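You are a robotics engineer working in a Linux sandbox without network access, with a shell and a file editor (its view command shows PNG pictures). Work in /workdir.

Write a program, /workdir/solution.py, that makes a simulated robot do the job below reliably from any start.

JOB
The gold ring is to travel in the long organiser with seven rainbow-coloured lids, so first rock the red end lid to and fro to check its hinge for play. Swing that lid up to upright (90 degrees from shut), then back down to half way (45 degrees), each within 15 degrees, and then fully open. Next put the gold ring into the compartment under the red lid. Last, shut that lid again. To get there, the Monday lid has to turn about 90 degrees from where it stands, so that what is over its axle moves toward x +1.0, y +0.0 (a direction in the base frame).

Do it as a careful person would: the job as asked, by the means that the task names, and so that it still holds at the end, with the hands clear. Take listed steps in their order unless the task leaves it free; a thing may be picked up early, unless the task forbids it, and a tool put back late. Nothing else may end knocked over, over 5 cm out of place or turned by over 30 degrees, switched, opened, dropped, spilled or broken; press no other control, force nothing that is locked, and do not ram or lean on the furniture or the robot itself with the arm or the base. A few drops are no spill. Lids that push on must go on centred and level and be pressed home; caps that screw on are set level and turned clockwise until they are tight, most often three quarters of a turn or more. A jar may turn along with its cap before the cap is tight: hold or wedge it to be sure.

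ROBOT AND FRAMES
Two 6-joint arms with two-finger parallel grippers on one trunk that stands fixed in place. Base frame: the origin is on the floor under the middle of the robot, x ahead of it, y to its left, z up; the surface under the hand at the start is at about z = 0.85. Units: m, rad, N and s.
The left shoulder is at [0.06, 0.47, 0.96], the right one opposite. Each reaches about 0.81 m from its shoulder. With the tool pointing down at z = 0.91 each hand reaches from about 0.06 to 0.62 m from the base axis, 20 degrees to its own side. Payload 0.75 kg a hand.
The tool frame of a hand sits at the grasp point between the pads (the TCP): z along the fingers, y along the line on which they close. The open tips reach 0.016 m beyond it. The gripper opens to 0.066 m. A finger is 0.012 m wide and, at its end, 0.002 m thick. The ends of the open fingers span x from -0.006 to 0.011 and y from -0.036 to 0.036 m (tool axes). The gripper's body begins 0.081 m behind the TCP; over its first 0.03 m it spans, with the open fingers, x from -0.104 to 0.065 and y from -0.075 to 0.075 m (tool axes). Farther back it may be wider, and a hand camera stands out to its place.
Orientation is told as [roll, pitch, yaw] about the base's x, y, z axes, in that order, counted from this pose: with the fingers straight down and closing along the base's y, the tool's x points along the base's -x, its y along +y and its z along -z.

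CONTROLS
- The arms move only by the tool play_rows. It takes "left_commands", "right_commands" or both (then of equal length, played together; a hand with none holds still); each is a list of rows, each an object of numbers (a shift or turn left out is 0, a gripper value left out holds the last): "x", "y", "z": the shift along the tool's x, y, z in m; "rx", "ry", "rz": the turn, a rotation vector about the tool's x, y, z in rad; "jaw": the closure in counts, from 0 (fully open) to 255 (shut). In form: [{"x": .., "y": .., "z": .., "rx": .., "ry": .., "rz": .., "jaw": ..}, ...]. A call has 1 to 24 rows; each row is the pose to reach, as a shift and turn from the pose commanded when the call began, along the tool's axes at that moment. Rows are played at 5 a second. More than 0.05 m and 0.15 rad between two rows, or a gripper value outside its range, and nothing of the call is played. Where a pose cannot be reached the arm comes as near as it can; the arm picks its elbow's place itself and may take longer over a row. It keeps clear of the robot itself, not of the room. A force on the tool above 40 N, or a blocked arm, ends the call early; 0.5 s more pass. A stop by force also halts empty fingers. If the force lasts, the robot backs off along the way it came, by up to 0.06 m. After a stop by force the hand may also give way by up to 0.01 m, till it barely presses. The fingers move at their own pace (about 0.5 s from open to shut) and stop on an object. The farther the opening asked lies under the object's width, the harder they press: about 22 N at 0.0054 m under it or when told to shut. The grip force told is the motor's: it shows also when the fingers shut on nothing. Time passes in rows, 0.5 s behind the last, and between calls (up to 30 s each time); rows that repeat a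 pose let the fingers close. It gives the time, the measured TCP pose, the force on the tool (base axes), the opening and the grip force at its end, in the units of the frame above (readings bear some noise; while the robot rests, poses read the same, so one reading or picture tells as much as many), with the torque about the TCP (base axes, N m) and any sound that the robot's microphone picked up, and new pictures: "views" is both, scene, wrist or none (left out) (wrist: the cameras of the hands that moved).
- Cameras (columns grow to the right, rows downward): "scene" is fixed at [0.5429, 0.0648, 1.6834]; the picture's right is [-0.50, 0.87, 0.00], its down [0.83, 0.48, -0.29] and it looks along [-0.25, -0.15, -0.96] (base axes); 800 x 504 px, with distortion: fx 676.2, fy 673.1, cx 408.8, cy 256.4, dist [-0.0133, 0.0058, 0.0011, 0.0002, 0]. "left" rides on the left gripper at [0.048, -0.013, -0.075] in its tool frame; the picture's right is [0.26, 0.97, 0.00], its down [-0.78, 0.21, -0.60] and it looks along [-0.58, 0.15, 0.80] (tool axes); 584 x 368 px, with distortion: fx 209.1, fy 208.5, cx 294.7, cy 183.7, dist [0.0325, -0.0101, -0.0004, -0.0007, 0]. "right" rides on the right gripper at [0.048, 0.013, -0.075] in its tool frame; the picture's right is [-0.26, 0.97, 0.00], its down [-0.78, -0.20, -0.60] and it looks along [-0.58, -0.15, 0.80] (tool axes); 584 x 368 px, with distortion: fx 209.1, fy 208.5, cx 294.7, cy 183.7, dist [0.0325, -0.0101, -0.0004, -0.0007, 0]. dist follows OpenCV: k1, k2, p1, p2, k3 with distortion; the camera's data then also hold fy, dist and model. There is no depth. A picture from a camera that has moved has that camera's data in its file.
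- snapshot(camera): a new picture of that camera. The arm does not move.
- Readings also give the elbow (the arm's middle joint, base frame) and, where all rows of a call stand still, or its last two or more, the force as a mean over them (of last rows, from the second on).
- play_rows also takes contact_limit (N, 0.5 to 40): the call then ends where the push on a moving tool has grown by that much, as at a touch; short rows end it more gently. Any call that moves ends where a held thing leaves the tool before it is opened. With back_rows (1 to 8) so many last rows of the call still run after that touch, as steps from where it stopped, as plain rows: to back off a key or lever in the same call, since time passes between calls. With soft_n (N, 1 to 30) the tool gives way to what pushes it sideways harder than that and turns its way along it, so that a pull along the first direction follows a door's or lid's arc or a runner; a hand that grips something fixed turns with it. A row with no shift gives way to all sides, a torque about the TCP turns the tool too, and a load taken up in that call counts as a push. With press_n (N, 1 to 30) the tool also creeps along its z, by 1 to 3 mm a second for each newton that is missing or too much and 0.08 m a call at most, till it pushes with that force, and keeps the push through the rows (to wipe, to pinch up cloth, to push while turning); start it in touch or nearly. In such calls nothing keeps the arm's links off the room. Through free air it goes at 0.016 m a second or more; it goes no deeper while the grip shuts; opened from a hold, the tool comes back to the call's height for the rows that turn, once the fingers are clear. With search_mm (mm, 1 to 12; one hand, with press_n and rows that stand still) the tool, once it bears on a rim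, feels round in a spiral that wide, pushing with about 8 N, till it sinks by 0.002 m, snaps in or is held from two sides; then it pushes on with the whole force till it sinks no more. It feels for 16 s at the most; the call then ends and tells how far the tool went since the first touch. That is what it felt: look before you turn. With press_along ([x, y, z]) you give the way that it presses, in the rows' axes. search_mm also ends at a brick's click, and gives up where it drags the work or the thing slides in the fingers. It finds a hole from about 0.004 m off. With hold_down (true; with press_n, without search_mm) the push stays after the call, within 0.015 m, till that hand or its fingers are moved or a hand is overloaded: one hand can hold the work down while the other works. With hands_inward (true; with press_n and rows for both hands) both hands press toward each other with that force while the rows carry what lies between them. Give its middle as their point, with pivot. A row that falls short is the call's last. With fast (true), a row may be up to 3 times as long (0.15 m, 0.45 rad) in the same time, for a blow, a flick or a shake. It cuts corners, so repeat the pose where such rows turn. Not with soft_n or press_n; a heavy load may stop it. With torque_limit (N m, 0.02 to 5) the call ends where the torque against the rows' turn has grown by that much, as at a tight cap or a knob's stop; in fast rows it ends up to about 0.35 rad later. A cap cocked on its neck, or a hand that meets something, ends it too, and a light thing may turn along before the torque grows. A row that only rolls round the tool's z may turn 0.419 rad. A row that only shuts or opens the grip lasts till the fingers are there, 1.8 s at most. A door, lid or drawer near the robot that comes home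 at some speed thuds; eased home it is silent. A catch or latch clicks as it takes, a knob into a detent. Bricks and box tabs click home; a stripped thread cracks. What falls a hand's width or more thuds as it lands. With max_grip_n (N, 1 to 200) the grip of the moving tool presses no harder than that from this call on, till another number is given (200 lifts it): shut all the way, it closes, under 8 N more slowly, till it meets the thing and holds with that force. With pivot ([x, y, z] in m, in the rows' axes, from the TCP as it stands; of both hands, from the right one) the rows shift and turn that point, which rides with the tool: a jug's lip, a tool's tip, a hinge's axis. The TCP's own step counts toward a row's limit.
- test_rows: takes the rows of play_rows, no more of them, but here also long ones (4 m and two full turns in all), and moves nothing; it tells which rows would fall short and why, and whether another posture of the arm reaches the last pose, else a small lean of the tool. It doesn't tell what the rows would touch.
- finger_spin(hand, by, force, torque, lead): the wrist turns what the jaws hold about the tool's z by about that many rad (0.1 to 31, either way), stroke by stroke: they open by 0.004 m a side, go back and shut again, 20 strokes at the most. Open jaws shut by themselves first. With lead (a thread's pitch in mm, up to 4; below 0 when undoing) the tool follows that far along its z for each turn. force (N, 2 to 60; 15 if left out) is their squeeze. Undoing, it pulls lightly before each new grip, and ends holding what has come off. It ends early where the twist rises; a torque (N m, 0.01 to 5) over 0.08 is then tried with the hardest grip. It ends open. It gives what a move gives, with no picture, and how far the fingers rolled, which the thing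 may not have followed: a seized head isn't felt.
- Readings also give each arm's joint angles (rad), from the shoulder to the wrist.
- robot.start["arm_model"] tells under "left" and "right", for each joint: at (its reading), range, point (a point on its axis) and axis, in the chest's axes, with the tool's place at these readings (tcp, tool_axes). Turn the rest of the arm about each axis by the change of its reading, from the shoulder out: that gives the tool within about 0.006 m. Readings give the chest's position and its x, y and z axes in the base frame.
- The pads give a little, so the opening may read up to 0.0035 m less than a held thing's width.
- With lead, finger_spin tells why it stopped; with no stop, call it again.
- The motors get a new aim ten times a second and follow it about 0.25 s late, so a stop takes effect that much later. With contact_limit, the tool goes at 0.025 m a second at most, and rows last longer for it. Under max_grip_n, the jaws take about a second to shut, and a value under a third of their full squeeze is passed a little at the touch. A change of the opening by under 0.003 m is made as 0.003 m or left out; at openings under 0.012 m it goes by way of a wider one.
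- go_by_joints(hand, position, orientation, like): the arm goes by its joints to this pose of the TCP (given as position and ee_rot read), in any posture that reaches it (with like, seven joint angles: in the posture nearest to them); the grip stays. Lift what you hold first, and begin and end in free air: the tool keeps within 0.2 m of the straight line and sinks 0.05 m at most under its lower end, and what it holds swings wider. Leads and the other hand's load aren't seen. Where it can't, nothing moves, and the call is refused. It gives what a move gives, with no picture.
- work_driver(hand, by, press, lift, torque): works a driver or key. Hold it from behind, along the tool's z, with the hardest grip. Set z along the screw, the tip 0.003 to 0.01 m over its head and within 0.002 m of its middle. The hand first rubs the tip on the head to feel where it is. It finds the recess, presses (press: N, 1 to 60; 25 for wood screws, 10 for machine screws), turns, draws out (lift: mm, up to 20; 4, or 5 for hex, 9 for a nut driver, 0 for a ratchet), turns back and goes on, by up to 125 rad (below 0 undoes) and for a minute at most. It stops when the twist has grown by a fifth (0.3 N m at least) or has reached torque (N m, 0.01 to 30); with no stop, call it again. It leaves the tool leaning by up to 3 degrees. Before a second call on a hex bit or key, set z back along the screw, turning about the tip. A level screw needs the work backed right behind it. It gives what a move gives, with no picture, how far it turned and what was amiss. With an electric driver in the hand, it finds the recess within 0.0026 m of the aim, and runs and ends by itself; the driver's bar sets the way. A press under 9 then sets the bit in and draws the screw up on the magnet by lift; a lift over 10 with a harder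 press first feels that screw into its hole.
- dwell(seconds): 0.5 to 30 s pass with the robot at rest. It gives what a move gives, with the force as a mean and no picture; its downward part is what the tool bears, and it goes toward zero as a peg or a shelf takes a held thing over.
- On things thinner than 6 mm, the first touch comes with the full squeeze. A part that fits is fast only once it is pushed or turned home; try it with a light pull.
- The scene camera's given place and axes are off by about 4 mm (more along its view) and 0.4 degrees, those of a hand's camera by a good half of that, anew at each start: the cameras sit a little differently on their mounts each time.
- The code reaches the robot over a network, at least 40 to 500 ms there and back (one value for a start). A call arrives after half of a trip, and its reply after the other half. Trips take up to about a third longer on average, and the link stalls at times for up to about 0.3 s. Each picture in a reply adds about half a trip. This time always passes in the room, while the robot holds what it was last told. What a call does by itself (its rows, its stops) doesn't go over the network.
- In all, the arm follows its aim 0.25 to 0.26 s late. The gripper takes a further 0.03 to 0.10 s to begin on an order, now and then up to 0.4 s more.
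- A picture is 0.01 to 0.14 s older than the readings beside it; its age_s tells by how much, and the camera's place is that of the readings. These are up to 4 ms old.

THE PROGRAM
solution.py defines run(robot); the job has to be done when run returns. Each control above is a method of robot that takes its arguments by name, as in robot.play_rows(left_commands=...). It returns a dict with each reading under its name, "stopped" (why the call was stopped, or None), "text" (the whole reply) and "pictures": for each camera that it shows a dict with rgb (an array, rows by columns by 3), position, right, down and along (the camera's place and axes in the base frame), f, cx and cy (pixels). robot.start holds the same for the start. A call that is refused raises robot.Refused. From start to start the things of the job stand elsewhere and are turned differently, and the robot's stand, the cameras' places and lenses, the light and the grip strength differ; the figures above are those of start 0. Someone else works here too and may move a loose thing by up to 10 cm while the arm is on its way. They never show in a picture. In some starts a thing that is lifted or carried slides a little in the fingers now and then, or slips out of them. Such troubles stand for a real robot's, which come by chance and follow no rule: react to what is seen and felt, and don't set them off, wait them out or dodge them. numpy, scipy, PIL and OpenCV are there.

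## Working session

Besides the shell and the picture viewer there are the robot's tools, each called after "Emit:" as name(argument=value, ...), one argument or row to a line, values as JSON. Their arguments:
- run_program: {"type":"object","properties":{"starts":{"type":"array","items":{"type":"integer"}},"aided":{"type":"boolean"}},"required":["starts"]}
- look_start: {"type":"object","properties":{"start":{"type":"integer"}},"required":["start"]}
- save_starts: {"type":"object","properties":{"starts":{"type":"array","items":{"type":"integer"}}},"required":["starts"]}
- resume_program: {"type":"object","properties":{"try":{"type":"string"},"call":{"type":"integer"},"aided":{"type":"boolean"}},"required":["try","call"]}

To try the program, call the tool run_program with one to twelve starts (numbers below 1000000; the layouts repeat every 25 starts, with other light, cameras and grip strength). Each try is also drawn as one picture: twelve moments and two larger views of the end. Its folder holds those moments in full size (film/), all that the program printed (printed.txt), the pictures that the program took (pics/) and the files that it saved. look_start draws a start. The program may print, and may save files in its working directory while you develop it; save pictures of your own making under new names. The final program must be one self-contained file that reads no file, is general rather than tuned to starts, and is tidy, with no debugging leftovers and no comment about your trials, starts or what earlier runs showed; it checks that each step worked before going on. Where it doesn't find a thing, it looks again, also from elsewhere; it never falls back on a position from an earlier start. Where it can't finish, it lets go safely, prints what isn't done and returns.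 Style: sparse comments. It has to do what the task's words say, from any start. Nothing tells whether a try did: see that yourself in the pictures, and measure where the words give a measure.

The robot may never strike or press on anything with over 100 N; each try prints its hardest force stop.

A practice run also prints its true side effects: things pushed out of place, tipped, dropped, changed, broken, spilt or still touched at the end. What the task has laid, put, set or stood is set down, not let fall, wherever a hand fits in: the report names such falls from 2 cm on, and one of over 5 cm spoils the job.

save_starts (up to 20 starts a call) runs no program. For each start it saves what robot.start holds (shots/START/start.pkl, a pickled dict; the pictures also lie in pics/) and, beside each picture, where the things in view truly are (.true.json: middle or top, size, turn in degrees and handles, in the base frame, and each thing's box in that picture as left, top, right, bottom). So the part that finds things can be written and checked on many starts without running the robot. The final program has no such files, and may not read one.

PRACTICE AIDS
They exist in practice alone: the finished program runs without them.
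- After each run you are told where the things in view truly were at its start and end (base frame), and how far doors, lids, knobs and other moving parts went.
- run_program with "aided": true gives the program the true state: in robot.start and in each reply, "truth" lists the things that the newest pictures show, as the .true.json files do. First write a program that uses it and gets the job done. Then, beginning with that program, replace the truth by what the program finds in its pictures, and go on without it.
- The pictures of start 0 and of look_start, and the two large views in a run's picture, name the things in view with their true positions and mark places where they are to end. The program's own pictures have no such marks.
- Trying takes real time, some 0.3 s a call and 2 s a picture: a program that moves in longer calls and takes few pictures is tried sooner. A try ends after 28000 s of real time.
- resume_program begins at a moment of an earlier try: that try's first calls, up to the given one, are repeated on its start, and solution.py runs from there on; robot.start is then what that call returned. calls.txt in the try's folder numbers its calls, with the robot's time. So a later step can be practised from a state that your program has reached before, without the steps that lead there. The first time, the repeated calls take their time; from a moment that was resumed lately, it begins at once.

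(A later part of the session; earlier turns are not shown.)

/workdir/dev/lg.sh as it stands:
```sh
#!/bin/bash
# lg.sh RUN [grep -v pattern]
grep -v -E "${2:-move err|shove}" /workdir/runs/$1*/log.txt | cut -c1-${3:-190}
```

Emit:
run_program(
  starts=[4,5,6,7,8,9,10,11,12,13,14,15],
  aided=true,
)

```text
start 4: the program ran to its end; ended at 173 s after 114 calls; force stops 0; side effects: none; picture: runs/022_start4/film.png
truly, at the start (base frame, m): Monday lid middle [0.477, -0.036, 0.876], turned to -0.0 degrees (shut 0.0, open 120.0); gold ring middle [0.3, -0.036, 0.853], turned 22.0 degrees; Monday compartment top [0.48, -0.036, 0.853], turned -90.0 degrees; Thursday lid middle [0.477, -0.14, 0.876], turned to -0.0 degrees (shut 0.0, open 120.0); Friday lid middle [0.477, -0.175, 0.876], turned to -0.0 degrees (shut 0.0, open 120.0); Wednesday lid middle [0.477, -0.105, 0.876], turned to -0.0 degrees (shut 0.0, open 120.0); Saturday lid middle [0.477, -0.209, 0.876], turned to -0.0 degrees (shut 0.0, open 120.0); Tuesday lid middle [0.477, -0.071, 0.876], turned to -0.0 degrees (shut 0.0, open 120.0); weekly pill organiser middle [0.48, -0.14, 0.862], turned -90.0 degrees; Sunday lid middle [0.477, -0.244, 0.876], turned to -0.0 degrees (shut 0.0, open 120.0); travel bottle cap middle [0.61, 0.18, 0.968], turned -80.0 degrees; mixing cup middle [0.6, 0.07, 0.885], turned -90.0 degrees; travel bottle middle [0.61, 0.18, 0.911], turned -80.0 degrees; sponge middle [0.62, -0.36, 0.866]; vitamin caplet middle [0.693, -0.095, 0.857], turned -90.0 degrees; vitamin caplet middle [0.693, -0.07, 0.857], turned -90.0 degrees
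truly, at the end (base frame, m): Monday lid middle [0.484, -0.034, 0.876], turned to -0.0 degrees (shut 0.0, open 120.0); Monday compartment top [0.487, -0.034, 0.853], turned -90.0 degrees; Sunday lid middle [0.484, -0.242, 0.876], turned to -0.0 degrees (shut 0.0, open 120.0); Saturday lid middle [0.484, -0.207, 0.876], turned to -0.0 degrees (shut 0.0, open 120.0); Friday lid middle [0.484, -0.172, 0.876], turned to -0.0 degrees (shut 0.0, open 120.0); Thursday lid middle [0.484, -0.138, 0.876], turned to -0.0 degrees (shut 0.0, open 120.0); weekly pill organiser middle [0.487, -0.138, 0.862], turned -90.0 degrees; Wednesday lid middle [0.484, -0.103, 0.876], turned to -0.0 degrees (shut 0.0, open 120.0); Tuesday lid middle [0.484, -0.069, 0.876], turned to -0.0 degrees (shut 0.0, open 120.0); travel bottle cap middle [0.61, 0.18, 0.968], turned -80.0 degrees; measuring jug middle [0.63, 0.33, 0.922], turned 110.0 degrees; travel bottle middle [0.61, 0.18, 0.911], turned -80.0 degrees; sponge middle [0.62, -0.36, 0.866]; silver ring middle [0.61, 0.472, 0.857], turned -90.0 degrees
truly, parts that move: Monday lid turns from 0 (shut) to 120 (open) degrees: -0 at the start, -0 to 120 on the way, -0 at the end; Thursday lid turns from 0 (shut) to 120 (open) degrees: -0 at the start, -0 to -0 on the way, -0 at the end; Friday lid turns from 0 (shut) to 120 (open) degrees: -0 at the start, -0 to -0 on the way, -0 at the end; Wednesday lid turns from 0 (shut) to 120 (open) degrees: -0 at the start, -0 to -0 on the way, -0 at the end; Saturday lid turns from 0 (shut) to 120 (open) degrees: -0 at the start, -0 to -0 on the way, -0 at the end; Tuesday lid turns from 0 (shut) to 120 (open) degrees: -0 at the start, -0 to -0 on the way, -0 at the end; Sunday lid turns from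 0 (shut) to 120 (open) degrees: -0 at the start, -0 to -0 on the way, -0 at the end
Done.

start 5: the program ran to its end; ended at 163 s after 118 calls; force stops 0; side effects: none; picture: runs/022_start5/film.png
truly, at the start (base frame, m): Monday lid middle [0.477, -0.036, 0.876], turned to -0.0 degrees (shut 0.0, open 120.0); gold ring middle [0.384, 0.015, 0.853], turned -107.0 degrees; Monday compartment top [0.48, -0.036, 0.853], turned -90.0 degrees; Thursday lid middle [0.477, -0.14, 0.876], turned to -0.0 degrees (shut 0.0, open 120.0); Friday lid middle [0.477, -0.175, 0.876], turned to -0.0 degrees (shut 0.0, open 120.0); Wednesday lid middle [0.477, -0.105, 0.876], turned to -0.0 degrees (shut 0.0, open 120.0); Saturday lid middle [0.477, -0.209, 0.876], turned to -0.0 degrees (shut 0.0, open 120.0); Tuesday lid middle [0.477, -0.071, 0.876], turned to -0.0 degrees (shut 0.0, open 120.0); weekly pill organiser middle [0.48, -0.14, 0.862], turned -90.0 degrees; Sunday lid middle [0.477, -0.244, 0.876], turned to -0.0 degrees (shut 0.0, open 120.0); travel bottle cap middle [0.61, 0.18, 0.968], turned -80.0 degrees; mixing cup middle [0.6, 0.07, 0.885], turned -90.0 degrees; travel bottle middle [0.61, 0.18, 0.911], turned -80.0 degrees; sponge middle [0.62, -0.36, 0.866]; vitamin caplet middle [0.693, -0.095, 0.857], turned -90.0 degrees; vitamin caplet middle [0.693, -0.07, 0.857], turned -90.0 degrees
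truly, at the end (base frame, m): Monday lid middle [0.493, -0.036, 0.876], turned to -0.0 degrees (shut 0.0, open 120.0); Monday compartment top [0.496, -0.036, 0.853], turned -91.0 degrees; Sunday lid middle [0.489, -0.244, 0.876], turned to -0.0 degrees (shut 0.0, open 120.0); Saturday lid middle [0.489, -0.209, 0.876], turned to -0.0 degrees (shut 0.0, open 120.0); Friday lid middle [0.49, -0.175, 0.876], turned to -0.0 degrees (shut 0.0, open 120.0); Thursday lid middle [0.491, -0.14, 0.876], turned to -0.0 degrees (shut 0.0, open 120.0); weekly pill organiser middle [0.494, -0.14, 0.862], turned -91.0 degrees; Wednesday lid middle [0.491, -0.105, 0.876], turned to -0.0 degrees (shut 0.0, open 120.0); Tuesday lid middle [0.492, -0.071, 0.876], turned to -0.0 degrees (shut 0.0, open 120.0); travel bottle cap middle [0.61, 0.18, 0.968], turned -80.0 degrees; measuring jug middle [0.63, 0.33, 0.922], turned 110.0 degrees; travel bottle middle [0.61, 0.18, 0.911], turned -80.0 degrees; sponge middle [0.62, -0.36, 0.866]
truly, parts that move: Monday lid turns from 0 (shut) to 120 (open) degrees: -0 at the start, -0 to 120 on the way, -0 at the end; Thursday lid turns from 0 (shut) to 120 (open) degrees: -0 at the start, -0 to -0 on the way, -0 at the end; Friday lid turns from 0 (shut) to 120 (open) degrees: -0 at the start, -0 to -0 on the way, -0 at the end; Wednesday lid turns from 0 (shut) to 120 (open) degrees: -0 at the start, -0 to -0 on the way, -0 at the end; Saturday lid turns from 0 (shut) to 120 (open) degrees: -0 at the start, -0 to -0 on the way, -0 at the end; Tuesday lid turns from 0 (shut) to 120 (open) degrees: -0 at the start, -0 to -0 on the way, -0 at the end; Sunday lid turns from 0 (shut) to 120 (open) degrees: -0 at the start, -0 to -0 on the way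, -0 at the end; hand wash bottle pump slides from 0 (shut) to 12 (open) mm: -0 at the start, -0 to -0 on the way, -0 at the end
Done.

start 6: the program ran to its end; ended at 186 s after 129 calls; force stops 0; side effects: none; picture: runs/022_start6/film.png
truly, at the start (base frame, m): Monday lid middle [0.427, -0.086, 0.876], turned to -0.0 degrees (shut 0.0, open 120.0); gold ring middle [0.48, -0.049, 0.853], turned 118.0 degrees; Monday compartment top [0.43, -0.086, 0.853], turned -90.0 degrees; Friday lid middle [0.427, -0.225, 0.876], turned to -0.0 degrees (shut 0.0, open 120.0); Saturday lid middle [0.427, -0.259, 0.876], turned to -0.0 degrees (shut 0.0, open 120.0); Thursday lid middle [0.427, -0.19, 0.876], turned to -0.0 degrees (shut 0.0, open 120.0); Sunday lid middle [0.427, -0.294, 0.876], turned to -0.0 degrees (shut 0.0, open 120.0); Wednesday lid middle [0.427, -0.155, 0.876], turned to -0.0 degrees (shut 0.0, open 120.0); weekly pill organiser middle [0.43, -0.19, 0.862], turned -90.0 degrees; Tuesday lid middle [0.427, -0.121, 0.876], turned to -0.0 degrees (shut 0.0, open 120.0); travel bottle cap middle [0.56, 0.13, 0.968], turned -80.0 degrees; mixing cup middle [0.55, 0.02, 0.885], turned -90.0 degrees; travel bottle middle [0.56, 0.13, 0.911], turned -80.0 degrees; sponge middle [0.57, -0.41, 0.866]; hand wash bottle pump middle [0.665, 0.03, 1.009], slid to -0.0 (shut 0.0, open 0.012); toothbrush head middle [0.727, -0.24, 1.023], turned -90.0 degrees
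truly, at the end (base frame, m): Monday lid middle [0.444, -0.078, 0.876], turned to -0.0 degrees (shut 0.0, open 120.0); Monday compartment top [0.447, -0.078, 0.853], turned -93.0 degrees; Sunday lid middle [0.434, -0.285, 0.876], turned to -0.0 degrees (shut 0.0, open 120.0); Saturday lid middle [0.436, -0.251, 0.876], turned to -0.0 degrees (shut 0.0, open 120.0); Friday lid middle [0.438, -0.216, 0.876], turned to -0.0 degrees (shut 0.0, open 120.0); Thursday lid middle [0.439, -0.182, 0.876], turned to -0.0 degrees (shut 0.0, open 120.0); weekly pill organiser middle [0.442, -0.182, 0.862], turned -93.0 degrees; Wednesday lid middle [0.441, -0.147, 0.876], turned to -0.0 degrees (shut 0.0, open 120.0); Tuesday lid middle [0.443, -0.113, 0.876], turned to -0.0 degrees (shut 0.0, open 120.0); travel bottle cap middle [0.56, 0.13, 0.968], turned -80.0 degrees; measuring jug middle [0.58, 0.28, 0.922], turned 110.0 degrees; travel bottle middle [0.56, 0.13, 0.911], turned -80.0 degrees; silver ring middle [0.56, 0.422, 0.857], turned -90.0 degrees; jewellery dish middle [0.58, 0.47, 0.858], turned -90.0 degrees; mixing cup middle [0.55, 0.02, 0.885], turned -90.0 degrees
truly, parts that move: Monday lid turns from 0 (shut) to 120 (open) degrees: -0 at the start, -0 to 120 on the way, -0 at the end; Friday lid turns from 0 (shut) to 120 (open) degrees: -0 at the start, -0 to -0 on the way, -0 at the end; Saturday lid turns from 0 (shut) to 120 (open) degrees: -0 at the start, -0 to -0 on the way, -0 at the end; Thursday lid turns from 0 (shut) to 120 (open) degrees: -0 at the start, -0 to -0 on the way, -0 at the end; Sunday lid turns from 0 (shut) to 120 (open) degrees: -0 at the start, -0 to -0 on the way, -0 at the end; Wednesday lid turns from 0 (shut) to 120 (open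) degrees: -0 at the start, -0 to -0 on the way, -0 at the end; Tuesday lid turns from 0 (shut) to 120 (open) degrees: -0 at the start, -0 to -0 on the way, -0 at the end; hand wash bottle pump slides from 0 (shut) to 12 (open) mm: -0 at the start, -0 to -0 on the way, -0 at the end
Done.

start 7: the program ran to its end; ended at 196 s after 120 calls; force stops 0; side effects: none; picture: runs/022_start7/film.png
truly, at the start (base frame, m): Monday lid middle [0.477, -0.036, 0.876], turned to -0.0 degrees (shut 0.0, open 120.0); gold ring middle [0.31, -0.05, 0.853], turned -75.0 degrees; Monday compartment top [0.48, -0.036, 0.853], turned -90.0 degrees; Thursday lid middle [0.477, -0.14, 0.876], turned to -0.0 degrees (shut 0.0, open 120.0); Wednesday lid middle [0.477, -0.105, 0.876], turned to -0.0 degrees (shut 0.0, open 120.0); Friday lid middle [0.477, -0.175, 0.876], turned to -0.0 degrees (shut 0.0, open 120.0); Tuesday lid middle [0.477, -0.071, 0.876], turned to -0.0 degrees (shut 0.0, open 120.0); Saturday lid middle [0.477, -0.209, 0.876], turned to -0.0 degrees (shut 0.0, open 120.0); weekly pill organiser middle [0.48, -0.14, 0.862], turned -90.0 degrees; Sunday lid middle [0.477, -0.244, 0.876], turned to -0.0 degrees (shut 0.0, open 120.0); travel bottle cap middle [0.61, 0.18, 0.968], turned -80.0 degrees; mixing cup middle [0.6, 0.07, 0.885], turned -90.0 degrees; travel bottle middle [0.61, 0.18, 0.911], turned -80.0 degrees; hand wash bottle pump middle [0.715, 0.08, 1.009], slid to -0.0 (shut 0.0, open 0.012); measuring jug middle [0.63, 0.33, 0.922], turned 110.0 degrees
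truly, at the end (base frame, m): Monday lid middle [0.487, -0.029, 0.876], turned to -0.0 degrees (shut 0.0, open 120.0); Monday compartment top [0.49, -0.029, 0.853], turned -91.0 degrees; Sunday lid middle [0.485, -0.236, 0.876], turned to -0.0 degrees (shut 0.0, open 120.0); Saturday lid middle [0.485, -0.201, 0.876], turned to -0.0 degrees (shut 0.0, open 120.0); Friday lid middle [0.486, -0.167, 0.876], turned to -0.0 degrees (shut 0.0, open 120.0); Thursday lid middle [0.486, -0.132, 0.876], turned to -0.0 degrees (shut 0.0, open 120.0); weekly pill organiser middle [0.489, -0.132, 0.862], turned -91.0 degrees; Wednesday lid middle [0.486, -0.098, 0.876], turned to -0.0 degrees (shut 0.0, open 120.0); Tuesday lid middle [0.487, -0.063, 0.876], turned to -0.0 degrees (shut 0.0, open 120.0); travel bottle cap middle [0.61, 0.18, 0.968], turned -80.0 degrees; measuring jug middle [0.63, 0.33, 0.922], turned 110.0 degrees; travel bottle middle [0.61, 0.18, 0.911], turned -80.0 degrees; sponge middle [0.62, -0.36, 0.866]
truly, parts that move: Monday lid turns from 0 (shut) to 120 (open) degrees: -0 at the start, -0 to 117.2 on the way, -0 at the end; Thursday lid turns from 0 (shut) to 120 (open) degrees: -0 at the start, -0 to -0 on the way, -0 at the end; Wednesday lid turns from 0 (shut) to 120 (open) degrees: -0 at the start, -0 to -0 on the way, -0 at the end; Friday lid turns from 0 (shut) to 120 (open) degrees: -0 at the start, -0 to -0 on the way, -0 at the end; Tuesday lid turns from 0 (shut) to 120 (open) degrees: -0 at the start, -0 to -0 on the way, -0 at the end; Saturday lid turns from 0 (shut) to 120 (open) degrees: -0 at the start, -0 to -0 on the way, -0 at the end; Sunday lid turns from 0 (shut) to 120 (open) degrees: -0 at the start, -0 to -0 on the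 way, -0 at the end; hand wash bottle pump slides from 0 (shut) to 12 (open) mm: -0 at the start, -0 to -0 on the way, -0 at the end
Done.

start 8: the program ran to its end; ended at 209 s after 111 calls; force stops 0; side effects: none; picture: runs/022_start8/film.png
truly, at the start (base frame, m): Monday lid middle [0.477, 0.014, 0.876], turned to -0.0 degrees (shut 0.0, open 120.0); gold ring middle [0.409, 0.124, 0.853], turned -98.0 degrees; Monday compartment top [0.48, 0.014, 0.853], turned -90.0 degrees; Tuesday lid middle [0.477, -0.021, 0.876], turned to -0.0 degrees (shut 0.0, open 120.0); Wednesday lid middle [0.477, -0.055, 0.876], turned to -0.0 degrees (shut 0.0, open 120.0); Thursday lid middle [0.477, -0.09, 0.876], turned to -0.0 degrees (shut 0.0, open 120.0); Friday lid middle [0.477, -0.125, 0.876], turned to -0.0 degrees (shut 0.0, open 120.0); Saturday lid middle [0.477, -0.159, 0.876], turned to -0.0 degrees (shut 0.0, open 120.0); weekly pill organiser middle [0.48, -0.09, 0.862], turned -90.0 degrees; travel bottle cap middle [0.61, 0.23, 0.968], turned -80.0 degrees; Sunday lid middle [0.477, -0.194, 0.876], turned to -0.0 degrees (shut 0.0, open 120.0); mixing cup middle [0.6, 0.12, 0.885], turned -90.0 degrees; travel bottle middle [0.61, 0.23, 0.911], turned -80.0 degrees; hand wash bottle pump middle [0.715, 0.13, 1.009], slid to -0.0 (shut 0.0, open 0.012); measuring jug middle [0.63, 0.38, 0.922], turned 110.0 degrees; hand wash bottle middle [0.72, 0.13, 0.917], turned -90.0 degrees
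truly, at the end (base frame, m): Monday lid middle [0.489, 0.027, 0.876], turned to 0.0 degrees (shut 0.0, open 120.0); Monday compartment top [0.492, 0.027, 0.853], turned -91.0 degrees; Sunday lid middle [0.485, -0.18, 0.876], turned to -0.0 degrees (shut 0.0, open 120.0); Saturday lid middle [0.486, -0.145, 0.876], turned to -0.0 degrees (shut 0.0, open 120.0); Friday lid middle [0.486, -0.111, 0.876], turned to -0.0 degrees (shut 0.0, open 120.0); Thursday lid middle [0.487, -0.076, 0.876], turned to -0.0 degrees (shut 0.0, open 120.0); weekly pill organiser middle [0.49, -0.076, 0.862], turned -91.0 degrees; Wednesday lid middle [0.488, -0.042, 0.876], turned to -0.0 degrees (shut 0.0, open 120.0); Tuesday lid middle [0.488, -0.007, 0.876], turned to -0.0 degrees (shut 0.0, open 120.0); sponge middle [0.62, -0.31, 0.866]; mixing cup middle [0.6, 0.12, 0.885], turned -90.0 degrees
truly, parts that move: Monday lid turns from 0 (shut) to 120 (open) degrees: -0 at the start, -0 to 120 on the way, 0 at the end; Tuesday lid turns from 0 (shut) to 120 (open) degrees: -0 at the start, -0 to -0 on the way, -0 at the end; Wednesday lid turns from 0 (shut) to 120 (open) degrees: -0 at the start, -0 to -0 on the way, -0 at the end; Thursday lid turns from 0 (shut) to 120 (open) degrees: -0 at the start, -0 to -0 on the way, -0 at the end; Friday lid turns from 0 (shut) to 120 (open) degrees: -0 at the start, -0 to -0 on the way, -0 at the end; Saturday lid turns from 0 (shut) to 120 (open) degrees: -0 at the start, -0 to -0 on the way, -0 at the end; Sunday lid turns from 0 (shut) to 120 (open) degrees: -0 at the start, -0 to -0 on the way, -0 at the end; hand wash bottle pump slides from 0 (shut) to 12 (open) mm: -0 at the start, -0 to -0 on the way, -0 at the end
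Done.

start 9: the program ran to its end; ended at 196 s after 118 calls; force stops 0; side effects: none; picture: runs/022_start9/film.png
truly, at the start (base frame, m): Monday lid middle [0.477, -0.036, 0.876], turned to -0.0 degrees (shut 0.0, open 120.0); gold ring middle [0.425, 0.129, 0.853], turned 107.0 degrees; Monday compartment top [0.48, -0.036, 0.853], turned -90.0 degrees; Thursday lid middle [0.477, -0.14, 0.876], turned to -0.0 degrees (shut 0.0, open 120.0); Wednesday lid middle [0.477, -0.106, 0.876], turned to -0.0 degrees (shut 0.0, open 120.0); Friday lid middle [0.477, -0.175, 0.876], turned to -0.0 degrees (shut 0.0, open 120.0); Tuesday lid middle [0.477, -0.071, 0.876], turned to -0.0 degrees (shut 0.0, open 120.0); Saturday lid middle [0.477, -0.209, 0.876], turned to -0.0 degrees (shut 0.0, open 120.0); weekly pill organiser middle [0.48, -0.14, 0.862], turned -90.0 degrees; Sunday lid middle [0.477, -0.244, 0.876], turned to -0.0 degrees (shut 0.0, open 120.0); travel bottle cap middle [0.61, 0.18, 0.968], turned -80.0 degrees; mixing cup middle [0.6, 0.07, 0.885], turned -90.0 degrees; travel bottle middle [0.61, 0.18, 0.911], turned -80.0 degrees; sponge middle [0.62, -0.36, 0.866]; vitamin caplet middle [0.693, -0.095, 0.857], turned -90.0 degrees; vitamin caplet middle [0.693, -0.07, 0.857], turned -90.0 degrees
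truly, at the end (base frame, m): Monday lid middle [0.49, -0.035, 0.876], turned to -0.0 degrees (shut 0.0, open 120.0); Monday compartment top [0.493, -0.035, 0.853], turned -90.0 degrees; Sunday lid middle [0.489, -0.243, 0.876], turned to -0.0 degrees (shut 0.0, open 120.0); Saturday lid middle [0.49, -0.208, 0.876], turned to -0.0 degrees (shut 0.0, open 120.0); Friday lid middle [0.49, -0.174, 0.876], turned to -0.0 degrees (shut 0.0, open 120.0); Thursday lid middle [0.49, -0.139, 0.876], turned to -0.0 degrees (shut 0.0, open 120.0); weekly pill organiser middle [0.493, -0.139, 0.862], turned -90.0 degrees; Wednesday lid middle [0.49, -0.105, 0.876], turned to -0.0 degrees (shut 0.0, open 120.0); Tuesday lid middle [0.49, -0.07, 0.876], turned to -0.0 degrees (shut 0.0, open 120.0); travel bottle cap middle [0.61, 0.18, 0.968], turned -80.0 degrees; measuring jug middle [0.63, 0.33, 0.922], turned 110.0 degrees; travel bottle middle [0.61, 0.18, 0.911], turned -80.0 degrees; sponge middle [0.62, -0.36, 0.866]
truly, parts that move: Monday lid turns from 0 (shut) to 120 (open) degrees: -0 at the start, -0 to 120 on the way, -0 at the end; Thursday lid turns from 0 (shut) to 120 (open) degrees: -0 at the start, -0 to -0 on the way, -0 at the end; Wednesday lid turns from 0 (shut) to 120 (open) degrees: -0 at the start, -0 to -0 on the way, -0 at the end; Friday lid turns from 0 (shut) to 120 (open) degrees: -0 at the start, -0 to -0 on the way, -0 at the end; Tuesday lid turns from 0 (shut) to 120 (open) degrees: -0 at the start, -0 to -0 on the way, -0 at the end; Saturday lid turns from 0 (shut) to 120 (open) degrees: -0 at the start, -0 to -0 on the way, -0 at the end; Sunday lid turns from 0 (shut) to 120 (open) degrees: -0 at the start, -0 to -0 on the way,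 -0 at the end; hand wash bottle pump slides from 0 (shut) to 12 (open) mm: -0 at the start, -0 to -0 on the way, -0 at the end
Done.

start 10: the program ran to its end; ended at 172 s after 116 calls; force stops 0; side effects: none; picture: runs/022_start10/film.png
truly, at the start (base frame, m): Monday lid middle [0.527, -0.036, 0.876], turned to -0.0 degrees (shut 0.0, open 120.0); gold ring middle [0.358, -0.117, 0.853], turned -150.0 degrees; Monday compartment top [0.53, -0.036, 0.853], turned -90.0 degrees; Friday lid middle [0.527, -0.175, 0.876], turned to -0.0 degrees (shut 0.0, open 120.0); Saturday lid middle [0.527, -0.209, 0.876], turned to -0.0 degrees (shut 0.0, open 120.0); Thursday lid middle [0.527, -0.14, 0.876], turned to -0.0 degrees (shut 0.0, open 120.0); Sunday lid middle [0.527, -0.244, 0.876], turned to -0.0 degrees (shut 0.0, open 120.0); Wednesday lid middle [0.527, -0.106, 0.876], turned to -0.0 degrees (shut 0.0, open 120.0); weekly pill organiser middle [0.53, -0.14, 0.862], turned -90.0 degrees; Tuesday lid middle [0.527, -0.071, 0.876], turned to -0.0 degrees (shut 0.0, open 120.0); travel bottle cap middle [0.66, 0.18, 0.968], turned -80.0 degrees; mixing cup middle [0.65, 0.07, 0.885], turned -90.0 degrees; travel bottle middle [0.66, 0.18, 0.911], turned -80.0 degrees
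truly, at the end (base frame, m): Monday lid middle [0.541, -0.031, 0.876], turned to -0.0 degrees (shut 0.0, open 120.0); Monday compartment top [0.544, -0.032, 0.853], turned -94.0 degrees; Sunday lid middle [0.526, -0.238, 0.876], turned to -0.0 degrees (shut 0.0, open 120.0); Saturday lid middle [0.528, -0.204, 0.876], turned to -0.0 degrees (shut 0.0, open 120.0); Friday lid middle [0.531, -0.169, 0.876], turned to -0.0 degrees (shut 0.0, open 120.0); Thursday lid middle [0.533, -0.135, 0.876], turned to -0.0 degrees (shut 0.0, open 120.0); weekly pill organiser middle [0.536, -0.135, 0.862], turned -94.0 degrees; Wednesday lid middle [0.536, -0.1, 0.876], turned to -0.0 degrees (shut 0.0, open 120.0); Tuesday lid middle [0.538, -0.066, 0.876], turned to -0.0 degrees (shut 0.0, open 120.0)
truly, parts that move: Monday lid turns from 0 (shut) to 120 (open) degrees: -0 at the start, -0 to 120 on the way, -0 at the end; Friday lid turns from 0 (shut) to 120 (open) degrees: -0 at the start, -0 to -0 on the way, -0 at the end; Saturday lid turns from 0 (shut) to 120 (open) degrees: -0 at the start, -0 to -0 on the way, -0 at the end; Thursday lid turns from 0 (shut) to 120 (open) degrees: -0 at the start, -0 to -0 on the way, -0 at the end; Sunday lid turns from 0 (shut) to 120 (open) degrees: -0 at the start, -0 to -0 on the way, -0 at the end; Wednesday lid turns from 0 (shut) to 120 (open) degrees: -0 at the start, -0 to -0 on the way, -0 at the end; Tuesday lid turns from 0 (shut) to 120 (open) degrees: -0 at the start, -0 to -0 on the way, -0 at the end
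Done.

start 11: the program ran to its end; ended at 199 s after 111 calls; force stops 0; side effects: none; picture: runs/022_start11/film.png
truly, at the start (base frame, m): Monday lid middle [0.477, -0.086, 0.876], turned to -0.0 degrees (shut 0.0, open 120.0); gold ring middle [0.384, -0.096, 0.853], turned -163.0 degrees; Monday compartment top [0.48, -0.086, 0.853], turned -90.0 degrees; Saturday lid middle [0.477, -0.259, 0.876], turned to -0.0 degrees (shut 0.0, open 120.0); Friday lid middle [0.477, -0.225, 0.876], turned to -0.0 degrees (shut 0.0, open 120.0); Sunday lid middle [0.477, -0.294, 0.876], turned to -0.0 degrees (shut 0.0, open 120.0); Thursday lid middle [0.477, -0.19, 0.876], turned to -0.0 degrees (shut 0.0, open 120.0); Wednesday lid middle [0.477, -0.155, 0.876], turned to -0.0 degrees (shut 0.0, open 120.0); weekly pill organiser middle [0.48, -0.19, 0.862], turned -90.0 degrees; Tuesday lid middle [0.477, -0.121, 0.876], turned to -0.0 degrees (shut 0.0, open 120.0); travel bottle cap middle [0.61, 0.13, 0.968], turned -80.0 degrees; mixing cup middle [0.6, 0.02, 0.885], turned -90.0 degrees; travel bottle middle [0.61, 0.13, 0.911], turned -80.0 degrees; sponge middle [0.62, -0.41, 0.866]; vitamin caplet middle [0.693, -0.145, 0.857], turned -90.0 degrees; measuring jug middle [0.63, 0.28, 0.922], turned 110.0 degrees
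truly, at the end (base frame, m): Monday lid middle [0.488, -0.063, 0.876], turned to -0.0 degrees (shut 0.0, open 120.0); gold ring middle [0.5, -0.059, 0.856], turned 151.0 degrees; Monday compartment top [0.491, -0.063, 0.853], turned -90.0 degrees; Sunday lid middle [0.488, -0.271, 0.876], turned to -0.0 degrees (shut 0.0, open 120.0); Saturday lid middle [0.488, -0.236, 0.876], turned to -0.0 degrees (shut 0.0, open 120.0); Friday lid middle [0.488, -0.202, 0.876], turned to -0.0 degrees (shut 0.0, open 120.0); Thursday lid middle [0.488, -0.167, 0.876], turned to -0.0 degrees (shut 0.0, open 120.0); weekly pill organiser middle [0.491, -0.167, 0.862], turned -90.0 degrees; Wednesday lid middle [0.488, -0.132, 0.876], turned to -0.0 degrees (shut 0.0, open 120.0); Tuesday lid middle [0.488, -0.098, 0.876], turned to -0.0 degrees (shut 0.0, open 120.0); measuring jug middle [0.63, 0.28, 0.922], turned 110.0 degrees; travel bottle cap middle [0.61, 0.13, 0.968], turned -80.0 degrees; sponge middle [0.62, -0.41, 0.866]; travel bottle middle [0.61, 0.13, 0.911], turned -80.0 degrees
truly, parts that move: Monday lid turns from 0 (shut) to 120 (open) degrees: -0 at the start, -0 to 120 on the way, -0 at the end; Saturday lid turns from 0 (shut) to 120 (open) degrees: -0 at the start, -0 to -0 on the way, -0 at the end; Friday lid turns from 0 (shut) to 120 (open) degrees: -0 at the start, -0 to -0 on the way, -0 at the end; Sunday lid turns from 0 (shut) to 120 (open) degrees: -0 at the start, -0 to -0 on the way, -0 at the end; Thursday lid turns from 0 (shut) to 120 (open) degrees: -0 at the start, -0 to -0 on the way, -0 at the end; Wednesday lid turns from 0 (shut) to 120 (open) degrees: -0 at the start, -0 to -0 on the way, -0 at the end; Tuesday lid turns from 0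 (shut) to 120 (open) degrees: -0 at the start, -0 to -0 on the way, -0 at the end
Done.

start 12: the program ran to its end; ended at 163 s after 110 calls; force stops 0; side effects: none; picture: runs/022_start12/film.png
truly, at the start (base frame, m): Monday lid middle [0.477, -0.086, 0.876], turned to -0.0 degrees (shut 0.0, open 120.0); gold ring middle [0.421, -0.072, 0.853], turned -28.0 degrees; Monday compartment top [0.48, -0.086, 0.853], turned -90.0 degrees; Friday lid middle [0.477, -0.225, 0.876], turned to -0.0 degrees (shut 0.0, open 120.0); Thursday lid middle [0.477, -0.19, 0.876], turned to -0.0 degrees (shut 0.0, open 120.0); Saturday lid middle [0.477, -0.259, 0.876], turned to -0.0 degrees (shut 0.0, open 120.0); Wednesday lid middle [0.477, -0.156, 0.876], turned to -0.0 degrees (shut 0.0, open 120.0); Sunday lid middle [0.477, -0.294, 0.876], turned to -0.0 degrees (shut 0.0, open 120.0); weekly pill organiser middle [0.48, -0.19, 0.862], turned -90.0 degrees; Tuesday lid middle [0.477, -0.121, 0.876], turned to -0.0 degrees (shut 0.0, open 120.0); travel bottle cap middle [0.61, 0.13, 0.968], turned -80.0 degrees; mixing cup middle [0.6, 0.02, 0.885], turned -90.0 degrees; travel bottle middle [0.61, 0.13, 0.911], turned -80.0 degrees; sponge middle [0.62, -0.41, 0.866]; vitamin caplet middle [0.693, -0.145, 0.857], turned -90.0 degrees; vitamin caplet middle [0.693, -0.12, 0.857], turned -90.0 degrees
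truly, at the end (base frame, m): Monday lid middle [0.48, -0.076, 0.876], turned to -0.0 degrees (shut 0.0, open 120.0); gold ring middle [0.485, -0.071, 0.856], turned 41.0 degrees; Monday compartment top [0.484, -0.076, 0.853], turned -90.0 degrees; Sunday lid middle [0.48, -0.283, 0.876], turned to -0.0 degrees (shut 0.0, open 120.0); Saturday lid middle [0.48, -0.249, 0.876], turned to -0.0 degrees (shut 0.0, open 120.0); Friday lid middle [0.48, -0.214, 0.876], turned to -0.0 degrees (shut 0.0, open 120.0); Thursday lid middle [0.48, -0.179, 0.876], turned to -0.0 degrees (shut 0.0, open 120.0); weekly pill organiser middle [0.483, -0.179, 0.862], turned -90.0 degrees; Wednesday lid middle [0.48, -0.145, 0.876], turned to -0.0 degrees (shut 0.0, open 120.0); Tuesday lid middle [0.48, -0.11, 0.876], turned to -0.0 degrees (shut 0.0, open 120.0); travel bottle cap middle [0.61, 0.13, 0.968], turned -80.0 degrees; measuring jug middle [0.63, 0.28, 0.922], turned 110.0 degrees; sponge middle [0.62, -0.41, 0.866]; travel bottle middle [0.61, 0.13, 0.911], turned -80.0 degrees
truly, parts that move: Monday lid turns from 0 (shut) to 120 (open) degrees: -0 at the start, -0 to 119.1 on the way, -0 at the end; Friday lid turns from 0 (shut) to 120 (open) degrees: -0 at the start, -0 to -0 on the way, -0 at the end; Thursday lid turns from 0 (shut) to 120 (open) degrees: -0 at the start, -0 to -0 on the way, -0 at the end; Saturday lid turns from 0 (shut) to 120 (open) degrees: -0 at the start, -0 to -0 on the way, -0 at the end; Wednesday lid turns from 0 (shut) to 120 (open) degrees: -0 at the start, -0 to -0 on the way, -0 at the end; Sunday lid turns from 0 (shut) to 120 (open) degrees: -0 at the start, -0 to -0 on the way, -0 at the end; Tuesday lid turns from 0 (shut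) to 120 (open) degrees: -0 at the start, -0 to -0 on the way, -0 at the end
Done.

start 13: the program ran to its end; ended at 187 s after 124 calls; force stops 0; side effects: none; picture: runs/022_start13/film.png
truly, at the start (base frame, m): Monday lid middle [0.527, -0.036, 0.876], turned to -0.0 degrees (shut 0.0, open 120.0); gold ring middle [0.368, -0.011, 0.853], turned 109.0 degrees; Monday compartment top [0.53, -0.036, 0.853], turned -90.0 degrees; Thursday lid middle [0.527, -0.14, 0.876], turned to -0.0 degrees (shut 0.0, open 120.0); Wednesday lid middle [0.527, -0.106, 0.876], turned to -0.0 degrees (shut 0.0, open 120.0); Friday lid middle [0.527, -0.175, 0.876], turned to -0.0 degrees (shut 0.0, open 120.0); Tuesday lid middle [0.527, -0.071, 0.876], turned to -0.0 degrees (shut 0.0, open 120.0); Saturday lid middle [0.527, -0.209, 0.876], turned to -0.0 degrees (shut 0.0, open 120.0); weekly pill organiser middle [0.53, -0.14, 0.862], turned -90.0 degrees; Sunday lid middle [0.527, -0.244, 0.876], turned to -0.0 degrees (shut 0.0, open 120.0); travel bottle cap middle [0.66, 0.18, 0.968], turned -80.0 degrees; mixing cup middle [0.65, 0.07, 0.885], turned -90.0 degrees; travel bottle middle [0.66, 0.18, 0.911], turned -80.0 degrees
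truly, at the end (base frame, m): Monday lid middle [0.546, -0.013, 0.876], turned to -0.0 degrees (shut 0.0, open 120.0); Monday compartment top [0.549, -0.013, 0.853], turned -92.0 degrees; Sunday lid middle [0.538, -0.221, 0.876], turned to -0.0 degrees (shut 0.0, open 120.0); Saturday lid middle [0.54, -0.186, 0.876], turned to -0.0 degrees (shut 0.0, open 120.0); Friday lid middle [0.541, -0.152, 0.876], turned to -0.0 degrees (shut 0.0, open 120.0); Thursday lid middle [0.542, -0.117, 0.876], turned to -0.0 degrees (shut 0.0, open 120.0); weekly pill organiser middle [0.545, -0.117, 0.862], turned -92.0 degrees; Wednesday lid middle [0.543, -0.082, 0.876], turned to -0.0 degrees (shut 0.0, open 120.0); Tuesday lid middle [0.545, -0.048, 0.876], turned to -0.0 degrees (shut 0.0, open 120.0); travel bottle cap middle [0.66, 0.18, 0.968], turned -80.0 degrees
truly, parts that move: Monday lid turns from 0 (shut) to 120 (open) degrees: -0 at the start, -0 to 120 on the way, -0 at the end; Thursday lid turns from 0 (shut) to 120 (open) degrees: -0 at the start, -0 to -0 on the way, -0 at the end; Wednesday lid turns from 0 (shut) to 120 (open) degrees: -0 at the start, -0 to -0 on the way, -0 at the end; Friday lid turns from 0 (shut) to 120 (open) degrees: -0 at the start, -0 to -0 on the way, -0 at the end; Tuesday lid turns from 0 (shut) to 120 (open) degrees: -0 at the start, -0 to -0 on the way, -0 at the end; Saturday lid turns from 0 (shut) to 120 (open) degrees: -0 at the start, -0 to -0 on the way, -0 at the end; Sunday lid turns from 0 (shut) to 120 (open) degrees: -0 at the start, -0 to -0 on the way, -0 at the end
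Done.

start 14: the program ran to its end; ended at 187 s after 125 calls; force stops 0; side effects: none; picture: runs/022_start14/film.png
truly, at the start (base frame, m): Monday lid middle [0.477, 0.014, 0.876], turned to -0.0 degrees (shut 0.0, open 120.0); gold ring middle [0.312, 0.002, 0.853], turned -9.0 degrees; Monday compartment top [0.48, 0.014, 0.853], turned -90.0 degrees; Thursday lid middle [0.477, -0.09, 0.876], turned to -0.0 degrees (shut 0.0, open 120.0); Wednesday lid middle [0.477, -0.056, 0.876], turned to -0.0 degrees (shut 0.0, open 120.0); Friday lid middle [0.477, -0.125, 0.876], turned to -0.0 degrees (shut 0.0, open 120.0); Tuesday lid middle [0.477, -0.021, 0.876], turned to -0.0 degrees (shut 0.0, open 120.0); Saturday lid middle [0.477, -0.159, 0.876], turned to -0.0 degrees (shut 0.0, open 120.0); weekly pill organiser middle [0.48, -0.09, 0.862], turned -90.0 degrees; Sunday lid middle [0.477, -0.194, 0.876], turned to -0.0 degrees (shut 0.0, open 120.0); travel bottle cap middle [0.61, 0.23, 0.968], turned -80.0 degrees; mixing cup middle [0.6, 0.12, 0.885], turned -90.0 degrees; travel bottle middle [0.61, 0.23, 0.911], turned -80.0 degrees; hand wash bottle pump middle [0.715, 0.13, 1.009], slid to -0.0 (shut 0.0, open 0.012); measuring jug middle [0.63, 0.38, 0.922], turned 110.0 degrees; lavender oil bottle cap middle [0.73, 0.23, 0.963], turned -90.0 degrees
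truly, at the end (base frame, m): Monday lid middle [0.488, 0.021, 0.876], turned to -0.0 degrees (shut 0.0, open 120.0); Monday compartment top [0.491, 0.021, 0.853], turned -90.0 degrees; Sunday lid middle [0.489, -0.186, 0.876], turned to -0.0 degrees (shut 0.0, open 120.0); Saturday lid middle [0.489, -0.151, 0.876], turned to -0.0 degrees (shut 0.0, open 120.0); Friday lid middle [0.488, -0.117, 0.876], turned to -0.0 degrees (shut 0.0, open 120.0); Thursday lid middle [0.488, -0.082, 0.876], turned to -0.0 degrees (shut 0.0, open 120.0); weekly pill organiser middle [0.492, -0.082, 0.862], turned -90.0 degrees; Wednesday lid middle [0.488, -0.048, 0.876], turned to -0.0 degrees (shut 0.0, open 120.0); Tuesday lid middle [0.488, -0.013, 0.876], turned to -0.0 degrees (shut 0.0, open 120.0); sponge middle [0.62, -0.31, 0.866]; mixing cup middle [0.6, 0.12, 0.885], turned -90.0 degrees
truly, parts that move: Monday lid turns from 0 (shut) to 120 (open) degrees: -0 at the start, -0 to 120 on the way, -0 at the end; Thursday lid turns from 0 (shut) to 120 (open) degrees: -0 at the start, -0 to -0 on the way, -0 at the end; Wednesday lid turns from 0 (shut) to 120 (open) degrees: -0 at the start, -0 to -0 on the way, -0 at the end; Friday lid turns from 0 (shut) to 120 (open) degrees: -0 at the start, -0 to -0 on the way, -0 at the end; Tuesday lid turns from 0 (shut) to 120 (open) degrees: -0 at the start, -0 to -0 on the way, -0 at the end; Saturday lid turns from 0 (shut) to 120 (open) degrees: -0 at the start, -0 to -0 on the way, -0 at the end; Sunday lid turns from 0 (shut) to 120 (open) degrees: -0 at the start, -0 to -0 on the way, -0 at the end; hand wash bottle pump slides from 0 (shut) to 12 (open) mm: -0 at the start, -0 to -0 on the way, -0 at the end
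Done.

start 15: the program ran to its end; ended at 186 s after 110 calls; force stops 0; side effects: none; picture: runs/022_start15/film.png
truly, at the start (base frame, m): Monday lid middle [0.527, -0.036, 0.876], turned to -0.0 degrees (shut 0.0, open 120.0); gold ring middle [0.477, -0.009, 0.853], turned 62.0 degrees; Monday compartment top [0.53, -0.036, 0.853], turned -90.0 degrees; Thursday lid middle [0.527, -0.14, 0.876], turned to -0.0 degrees (shut 0.0, open 120.0); Friday lid middle [0.527, -0.175, 0.876], turned to -0.0 degrees (shut 0.0, open 120.0); Wednesday lid middle [0.527, -0.105, 0.876], turned to -0.0 degrees (shut 0.0, open 120.0); Saturday lid middle [0.527, -0.209, 0.876], turned to -0.0 degrees (shut 0.0, open 120.0); Tuesday lid middle [0.527, -0.071, 0.876], turned to -0.0 degrees (shut 0.0, open 120.0); weekly pill organiser middle [0.53, -0.14, 0.862], turned -90.0 degrees; Sunday lid middle [0.527, -0.244, 0.876], turned to -0.0 degrees (shut 0.0, open 120.0); travel bottle cap middle [0.66, 0.18, 0.968], turned -80.0 degrees; mixing cup middle [0.65, 0.07, 0.885], turned -90.0 degrees; travel bottle middle [0.66, 0.18, 0.911], turned -80.0 degrees
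truly, at the end (base frame, m): Monday lid middle [0.542, -0.02, 0.876], turned to -0.0 degrees (shut 0.0, open 120.0); gold ring middle [0.548, -0.02, 0.856], turned 103.0 degrees; Monday compartment top [0.545, -0.02, 0.853], turned -92.0 degrees; Sunday lid middle [0.535, -0.227, 0.876], turned to -0.0 degrees (shut 0.0, open 120.0); Saturday lid middle [0.536, -0.192, 0.876], turned to -0.0 degrees (shut 0.0, open 120.0); Friday lid middle [0.538, -0.158, 0.876], turned to -0.0 degrees (shut 0.0, open 120.0); Thursday lid middle [0.539, -0.123, 0.876], turned to -0.0 degrees (shut 0.0, open 120.0); weekly pill organiser middle [0.542, -0.123, 0.862], turned -92.0 degrees; Wednesday lid middle [0.54, -0.089, 0.876], turned to -0.0 degrees (shut 0.0, open 120.0); Tuesday lid middle [0.541, -0.054, 0.876], turned to -0.0 degrees (shut 0.0, open 120.0); travel bottle cap middle [0.66, 0.18, 0.968], turned -80.0 degrees
truly, parts that move: Monday lid turns from 0 (shut) to 120 (open) degrees: -0 at the start, -0 to 120 on the way, -0 at the end; Thursday lid turns from 0 (shut) to 120 (open) degrees: -0 at the start, -0 to -0 on the way, -0 at the end; Friday lid turns from 0 (shut) to 120 (open) degrees: -0 at the start, -0 to -0 on the way, -0 at the end; Wednesday lid turns from 0 (shut) to 120 (open) degrees: -0 at the start, -0 to -0 on the way, -0 at the end; Saturday lid turns from 0 (shut) to 120 (open) degrees: -0 at the start, -0 to -0 on the way, -0 at the end; Tuesday lid turns from 0 (shut) to 120 (open) degrees: -0 at the start, -0 to -0 on the way, -0 at the end; Sunday lid turns from 0 (shut) to 120 (open) degrees: -0 at the start, -0 to -0 on the way, -0 at the end
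Done.
```

```bash
cd /workdir; python3 dev/sm.py 022; grep -h -B1 -A1 "== swing \[1, 119" runs/022_start7/log.txt | cut -c1-150 | head; dev/lg.sh 022_start7 | sed -n '/swing \[1, 119/,+3p'
```

```text
4 rr popF 19 homeF 23l Fmax 25 el 1.17 [88.7, 43.9, 120.0] drag(7,2) ring(2,4,856) clicks 1 ['pop56'] Done.
5 lr popF 23 homeF 24l Fmax 29 el 1.06 [88.8, 47.9, 120.0] drag(17,-1) ring(3,5,856) clicks 1 ['pop65'] Done.
6 nrr popF 17 homeF 17l Fmax 30 el 1.03 [93.4, 49.5, 120.0] drag(18,7) ring(2,3,856) clicks 1 ['pop56'] Done.
7 rr popF 21 homeF 21l Fmax 28 el 1.09 [84.5, 41.7, 117.2] drag(11,7) ring(3,5,856) clicks 1 ['pop60'] Done.
8 ll popF 16 homeF 12l Fmax 31 el 1.20 [90.6, 44.1, 120.0] drag(13,13) ring(3,-5,856) clicks 1 ['pop39', '[75] look FAILED'] Done.
9 ll popF 25 homeF 21l Fmax 28 el 1.07 [87.8, 46.6, 120.0] drag(14,1) ring(1,-4,856) clicks 1 ['pop62'] Done.
10 rr popF 13 homeF 14r Fmax 31 el 1.07 [87.2, 47.8, 120.0] drag(14,3) ring(-1,3,856) clicks 1 ['pop52'] Done.
11 rr popF 24 homeF 25r Fmax 28 el 1.18 [89.3, 44.6, 120.0] drag(12,23) ring(7,4,856) clicks 1 ['pop68'] Done.
12 rr popF 20 homeF 23r Fmax 28 el 1.08 [83.7, 46.0, 118.1] drag(4,10) ring(0,5,856) clicks 1 ['pop60', '[44] look FAILED'] Done.
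13 rr popF 24 homeF 27r Fmax 29 el 0.98 [89.0, 44.5, 120.0] drag(20,22) ring(3,3,856) clicks 1 ['pop70'] Done.
14 ll popF 23 homeF 19l Fmax 28 el 1.06 [89.4, 44.8, 120.0] drag(11,8) ring(3,-1,856) clicks 1 ['pop52', '[47] look FAILED', '[120] look FAILED', '[122] look FAILED'] Done.
15 rr popF 19 homeF 24r Fmax 30 el 0.99 [90.7, 44.4, 120.0] drag(16,16) ring(2,0,856) clicks 1 ['pop69'] Done.
[62] look d [ 1.4 -0.9  0.1] [ 0.2 -0.2 -0.4] ang 41.5 good 0.91 T 41.7 [0.51, -0.027, 0.874] (-90.0, 0) ([0.31, -0.05, 0.853], 0)
[62] == swing [1, 119, 7]
[63]    r move err [ 1.6 -1.6 -0. ] F [-1.2 -3.9  7. ] el 1.80
[62] == swing [1, 119, 7]
[68] look d [-0.2 -6.7 -0.2] [-0.1  0.3  0.4] ang 114.9 good 0.93 T 117.2 [0.511, -0.02, 0.874] (-90.0, 0) ([0.31, -0.05, 0.853], 0)
[70] find_ring (array([310. , -55.2, 853. ]), 0.09) T 117.2 [0.511, -0.02, 0.874] (-90.0, 0) ([0.31, -0.05, 0.853], 0)
[73] find_ring (array([306.5, -60.1, 853. ]), 0.28) T 117.2 [0.511, -0.02, 0.874] (-90.0, 0) ([0.31, -0.05, 0.853], 0)
```

```bash
cd /workdir; cat > dev/drift.py <<'E'
import sys,re,glob
for d in sorted(glob.glob(f'/workdir/runs/{sys.argv[1]}_*'),key=lambda d:int(d.split('start')[1])):
    last=None; secs=[]; out=[]; a120=None
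    for l in open(d+'/log.txt'):
        m=re.search(r'== (\w+) (.*)',l)
        if m: secs.append(m[1][:5]+(re.sub(r'[\[\]\' ]','',m[2])[:5] if m[1] in('press','swing','put_ring') else ''))
        m=re.search(r'T (-?[\d.]+) \[(.*?)\]',l)
        if m:
            p=[float(x)*1e3 for x in m[2].split(',')]
            if last and max(abs(p[0]-last[0]),abs(p[1]-last[1]))>2.5: out.append('%s(%.0f,%.0f)'%('+'.join(secs[-2:]),p[0]-last[0],p[1]-last[1]))
            last=p
            if a120 is None and secs and secs[-1].startswith('swing1,1') and 'look d' in l: a120=(re.search(r'ang (\S+)',l)[1],m[1])
            secs=secs[-1:]
    print(d.split('start')[1],a120,*out)
E
python3 dev/drift.py 022; python3 dev/drift.py 021; grep -n "FAILED" -B3 -A3 runs/022_start14/log.txt | cut -c1-170
```

```text
4 ('118.2', '120.0') unlat+pressright(6,6) shut(-3,-1) shut+pressleft,(4,-5)
5 ('117.0', '120.0') unlat+pressright(8,8) lift_(3,-1) shut+pressleft,(5,-9)
6 ('117.2', '120.0') unlat+pressright(7,8) swing-1,45+swing1,119(4,0) put_rright(4,4) shut+pressleft,(4,-7)
7 ('114.9', '117.2') unlat+pressright(8,7) swing-1,45+swing1,119(1,7) shut+pressleft,(4,-8)
8 ('117.0', '120.0') unlat+pressright(8,8) lift_+swing1,88,(1,4) swing-1,45+swing1,119(5,1)
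9 ('117.8', '120.0') unlat+pressright(8,7) shut+pressleft,(6,-10)
10 ('116.5', '120.0') unlat+pressright(9,10) lift_(3,-1) swing-1,45+swing1,119(5,0) put_rright(0,-7)
11 ('118.3', '120.0') unlat+pressright(8,7) lift_(-1,3) swing-1,45+swing1,119(3,1) put_rright(-3,2) shut+pressright(6,8)
12 ('116.4', '118.1') unlat+pressright(5,6) put_rright(-4,-5) shut+pressright(4,5)
13 ('118.4', '120.0') unlat+pressright(9,8) put_rright(2,-3) shut+pressright(10,11)
14 ('117.5', '120.0') unlat+pressright(6,8) shut+pressleft,(4,-5)
15 ('117.2', '120.0') unlat+pressright(9,6) shut+pressright(6,7)
1 ('117.6', '120.0') unlat+pressright(5,7) swing-1,45+swing1,119(4,1) shut+pressleft,(4,-7)
2 ('117.7', '120.0') unlat+pressright(8,6) swing-1,45+swing1,119(3,0) shut+pressright(9,11)
3 ('117.9', '120.0') unlat+pressright(10,7) swing-1,45+swing1,119(3,0) shut+pressright(3,6)
4 ('118.0', '120.0') unlat+pressright(8,7)
5 ('116.9', '120.0') unlat+pressright(9,8) lift_(4,-1)
6 ('116.3', '119.5') unlat+pressright(7,6) swing1,119+take_(13,-7) take_(9,-3) take_(5,-3) take_+surve(3,-6) take_(3,-1) take_(3,0) put_rright(-1,3) shut+pressright(4,5)
46-[44]    l move err [-1.4  0.9  4.1] F [10.6 -7.   5.7] el 1.91
47-[45]    r grip 0.0 -> 0.0
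48-[46]    r move err [-0.3 -0.2  0.8] F [15.5 10.3 -6.1] el 1.76
49:[47] look FAILED T 52.1 [0.51, 0.024, 0.874] (-90.0, 0) ([0.312, 0.002, 0.853], 0)
50-[48]    r move err [ 0.1 -0.5  1.9] F [12.6 11.6 -7.9] el 1.84
51-[49] look d [-20.9   2.3   3.6] [ 1.2 -1.8  1.9] ang 51.7 good 0.79 T 52.1 [0.51, 0.024, 0.874] (-90.0, 0) ([0.312, 0.002, 0.853], 0)
52-[49] == swing [1, 88, 6]
--
124-[117]    l move err [-1.4  1.6  5.8] F [ 9.  -7.7  5.1] el 1.92
125-[118]    r grip 0.0 -> 0.0
126-[119]    r move err [-2.1 -0.7 -0. ] F [-11.5  -9.5   4.8] el 1.69
127:[120] look FAILED T -0.0 [0.515, 0.022, 0.874] (-90.0, 0) ([0.496, 0.021, 0.856], 0)
128-[121]    r move err [ 1.7 -0.8  1.8] F [13.7 12.7 -5.7] el 1.77
129:[122] look FAILED T -0.0 [0.515, 0.022, 0.874] (-90.0, 0) ([0.496, 0.021, 0.856], 0)
130-[123]    r move err [-0.8 -3.  -0.4] F [-15.5 -10.    0.1] el 1.68
131-[124] look d [-18.   11.6   0.6] [ 0.3 -0.6 -0.4] ang 0.4 good 0.92 T -0.0 [0.515, 0.022, 0.874] (-90.0, 0) ([0.496, 0.021, 0.856], 0)
132-[125]    r move err [-2.   0.2  3.4] F [11.3  9.6  5.7] el 1.91
```

```bash
cd /workdir; cat dev/l2.py
```

```text
from vis import *
import sys,time
for run in ('017_start0','017_start17'):
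  LK=pickle.load(open(f'/workdir/runs/{run}/looks.pkl','rb')); last=None
  for i,l in enumerate(LK):
    v=View(l['pic']); mount=Pose(*l['mount']); g=Pose(*l['guess'])*mount.inv(); t=time.time()
    out=[]
    for doubt in ((0.012,0.006,4,4),(0.005,0.0015,0.8,2))[:1 if l['search']==8 else 2]:
        r=locate_tool(v,g,mount,doubt)
        out.append('fail' if r is None else '%s %s ang %s good %.2f'%(np.round((r[0].p-g.p)*1e3,1),np.round(np.degrees(rotvec(r[0].R@g.R.T)),1),r[1] and round(r[1],1),locate_tool.debug[0]))
    print(i,l['tag'],' | '.join(out),'truth',l['truth'][0],'%.1fs'%(time.time()-t))
```

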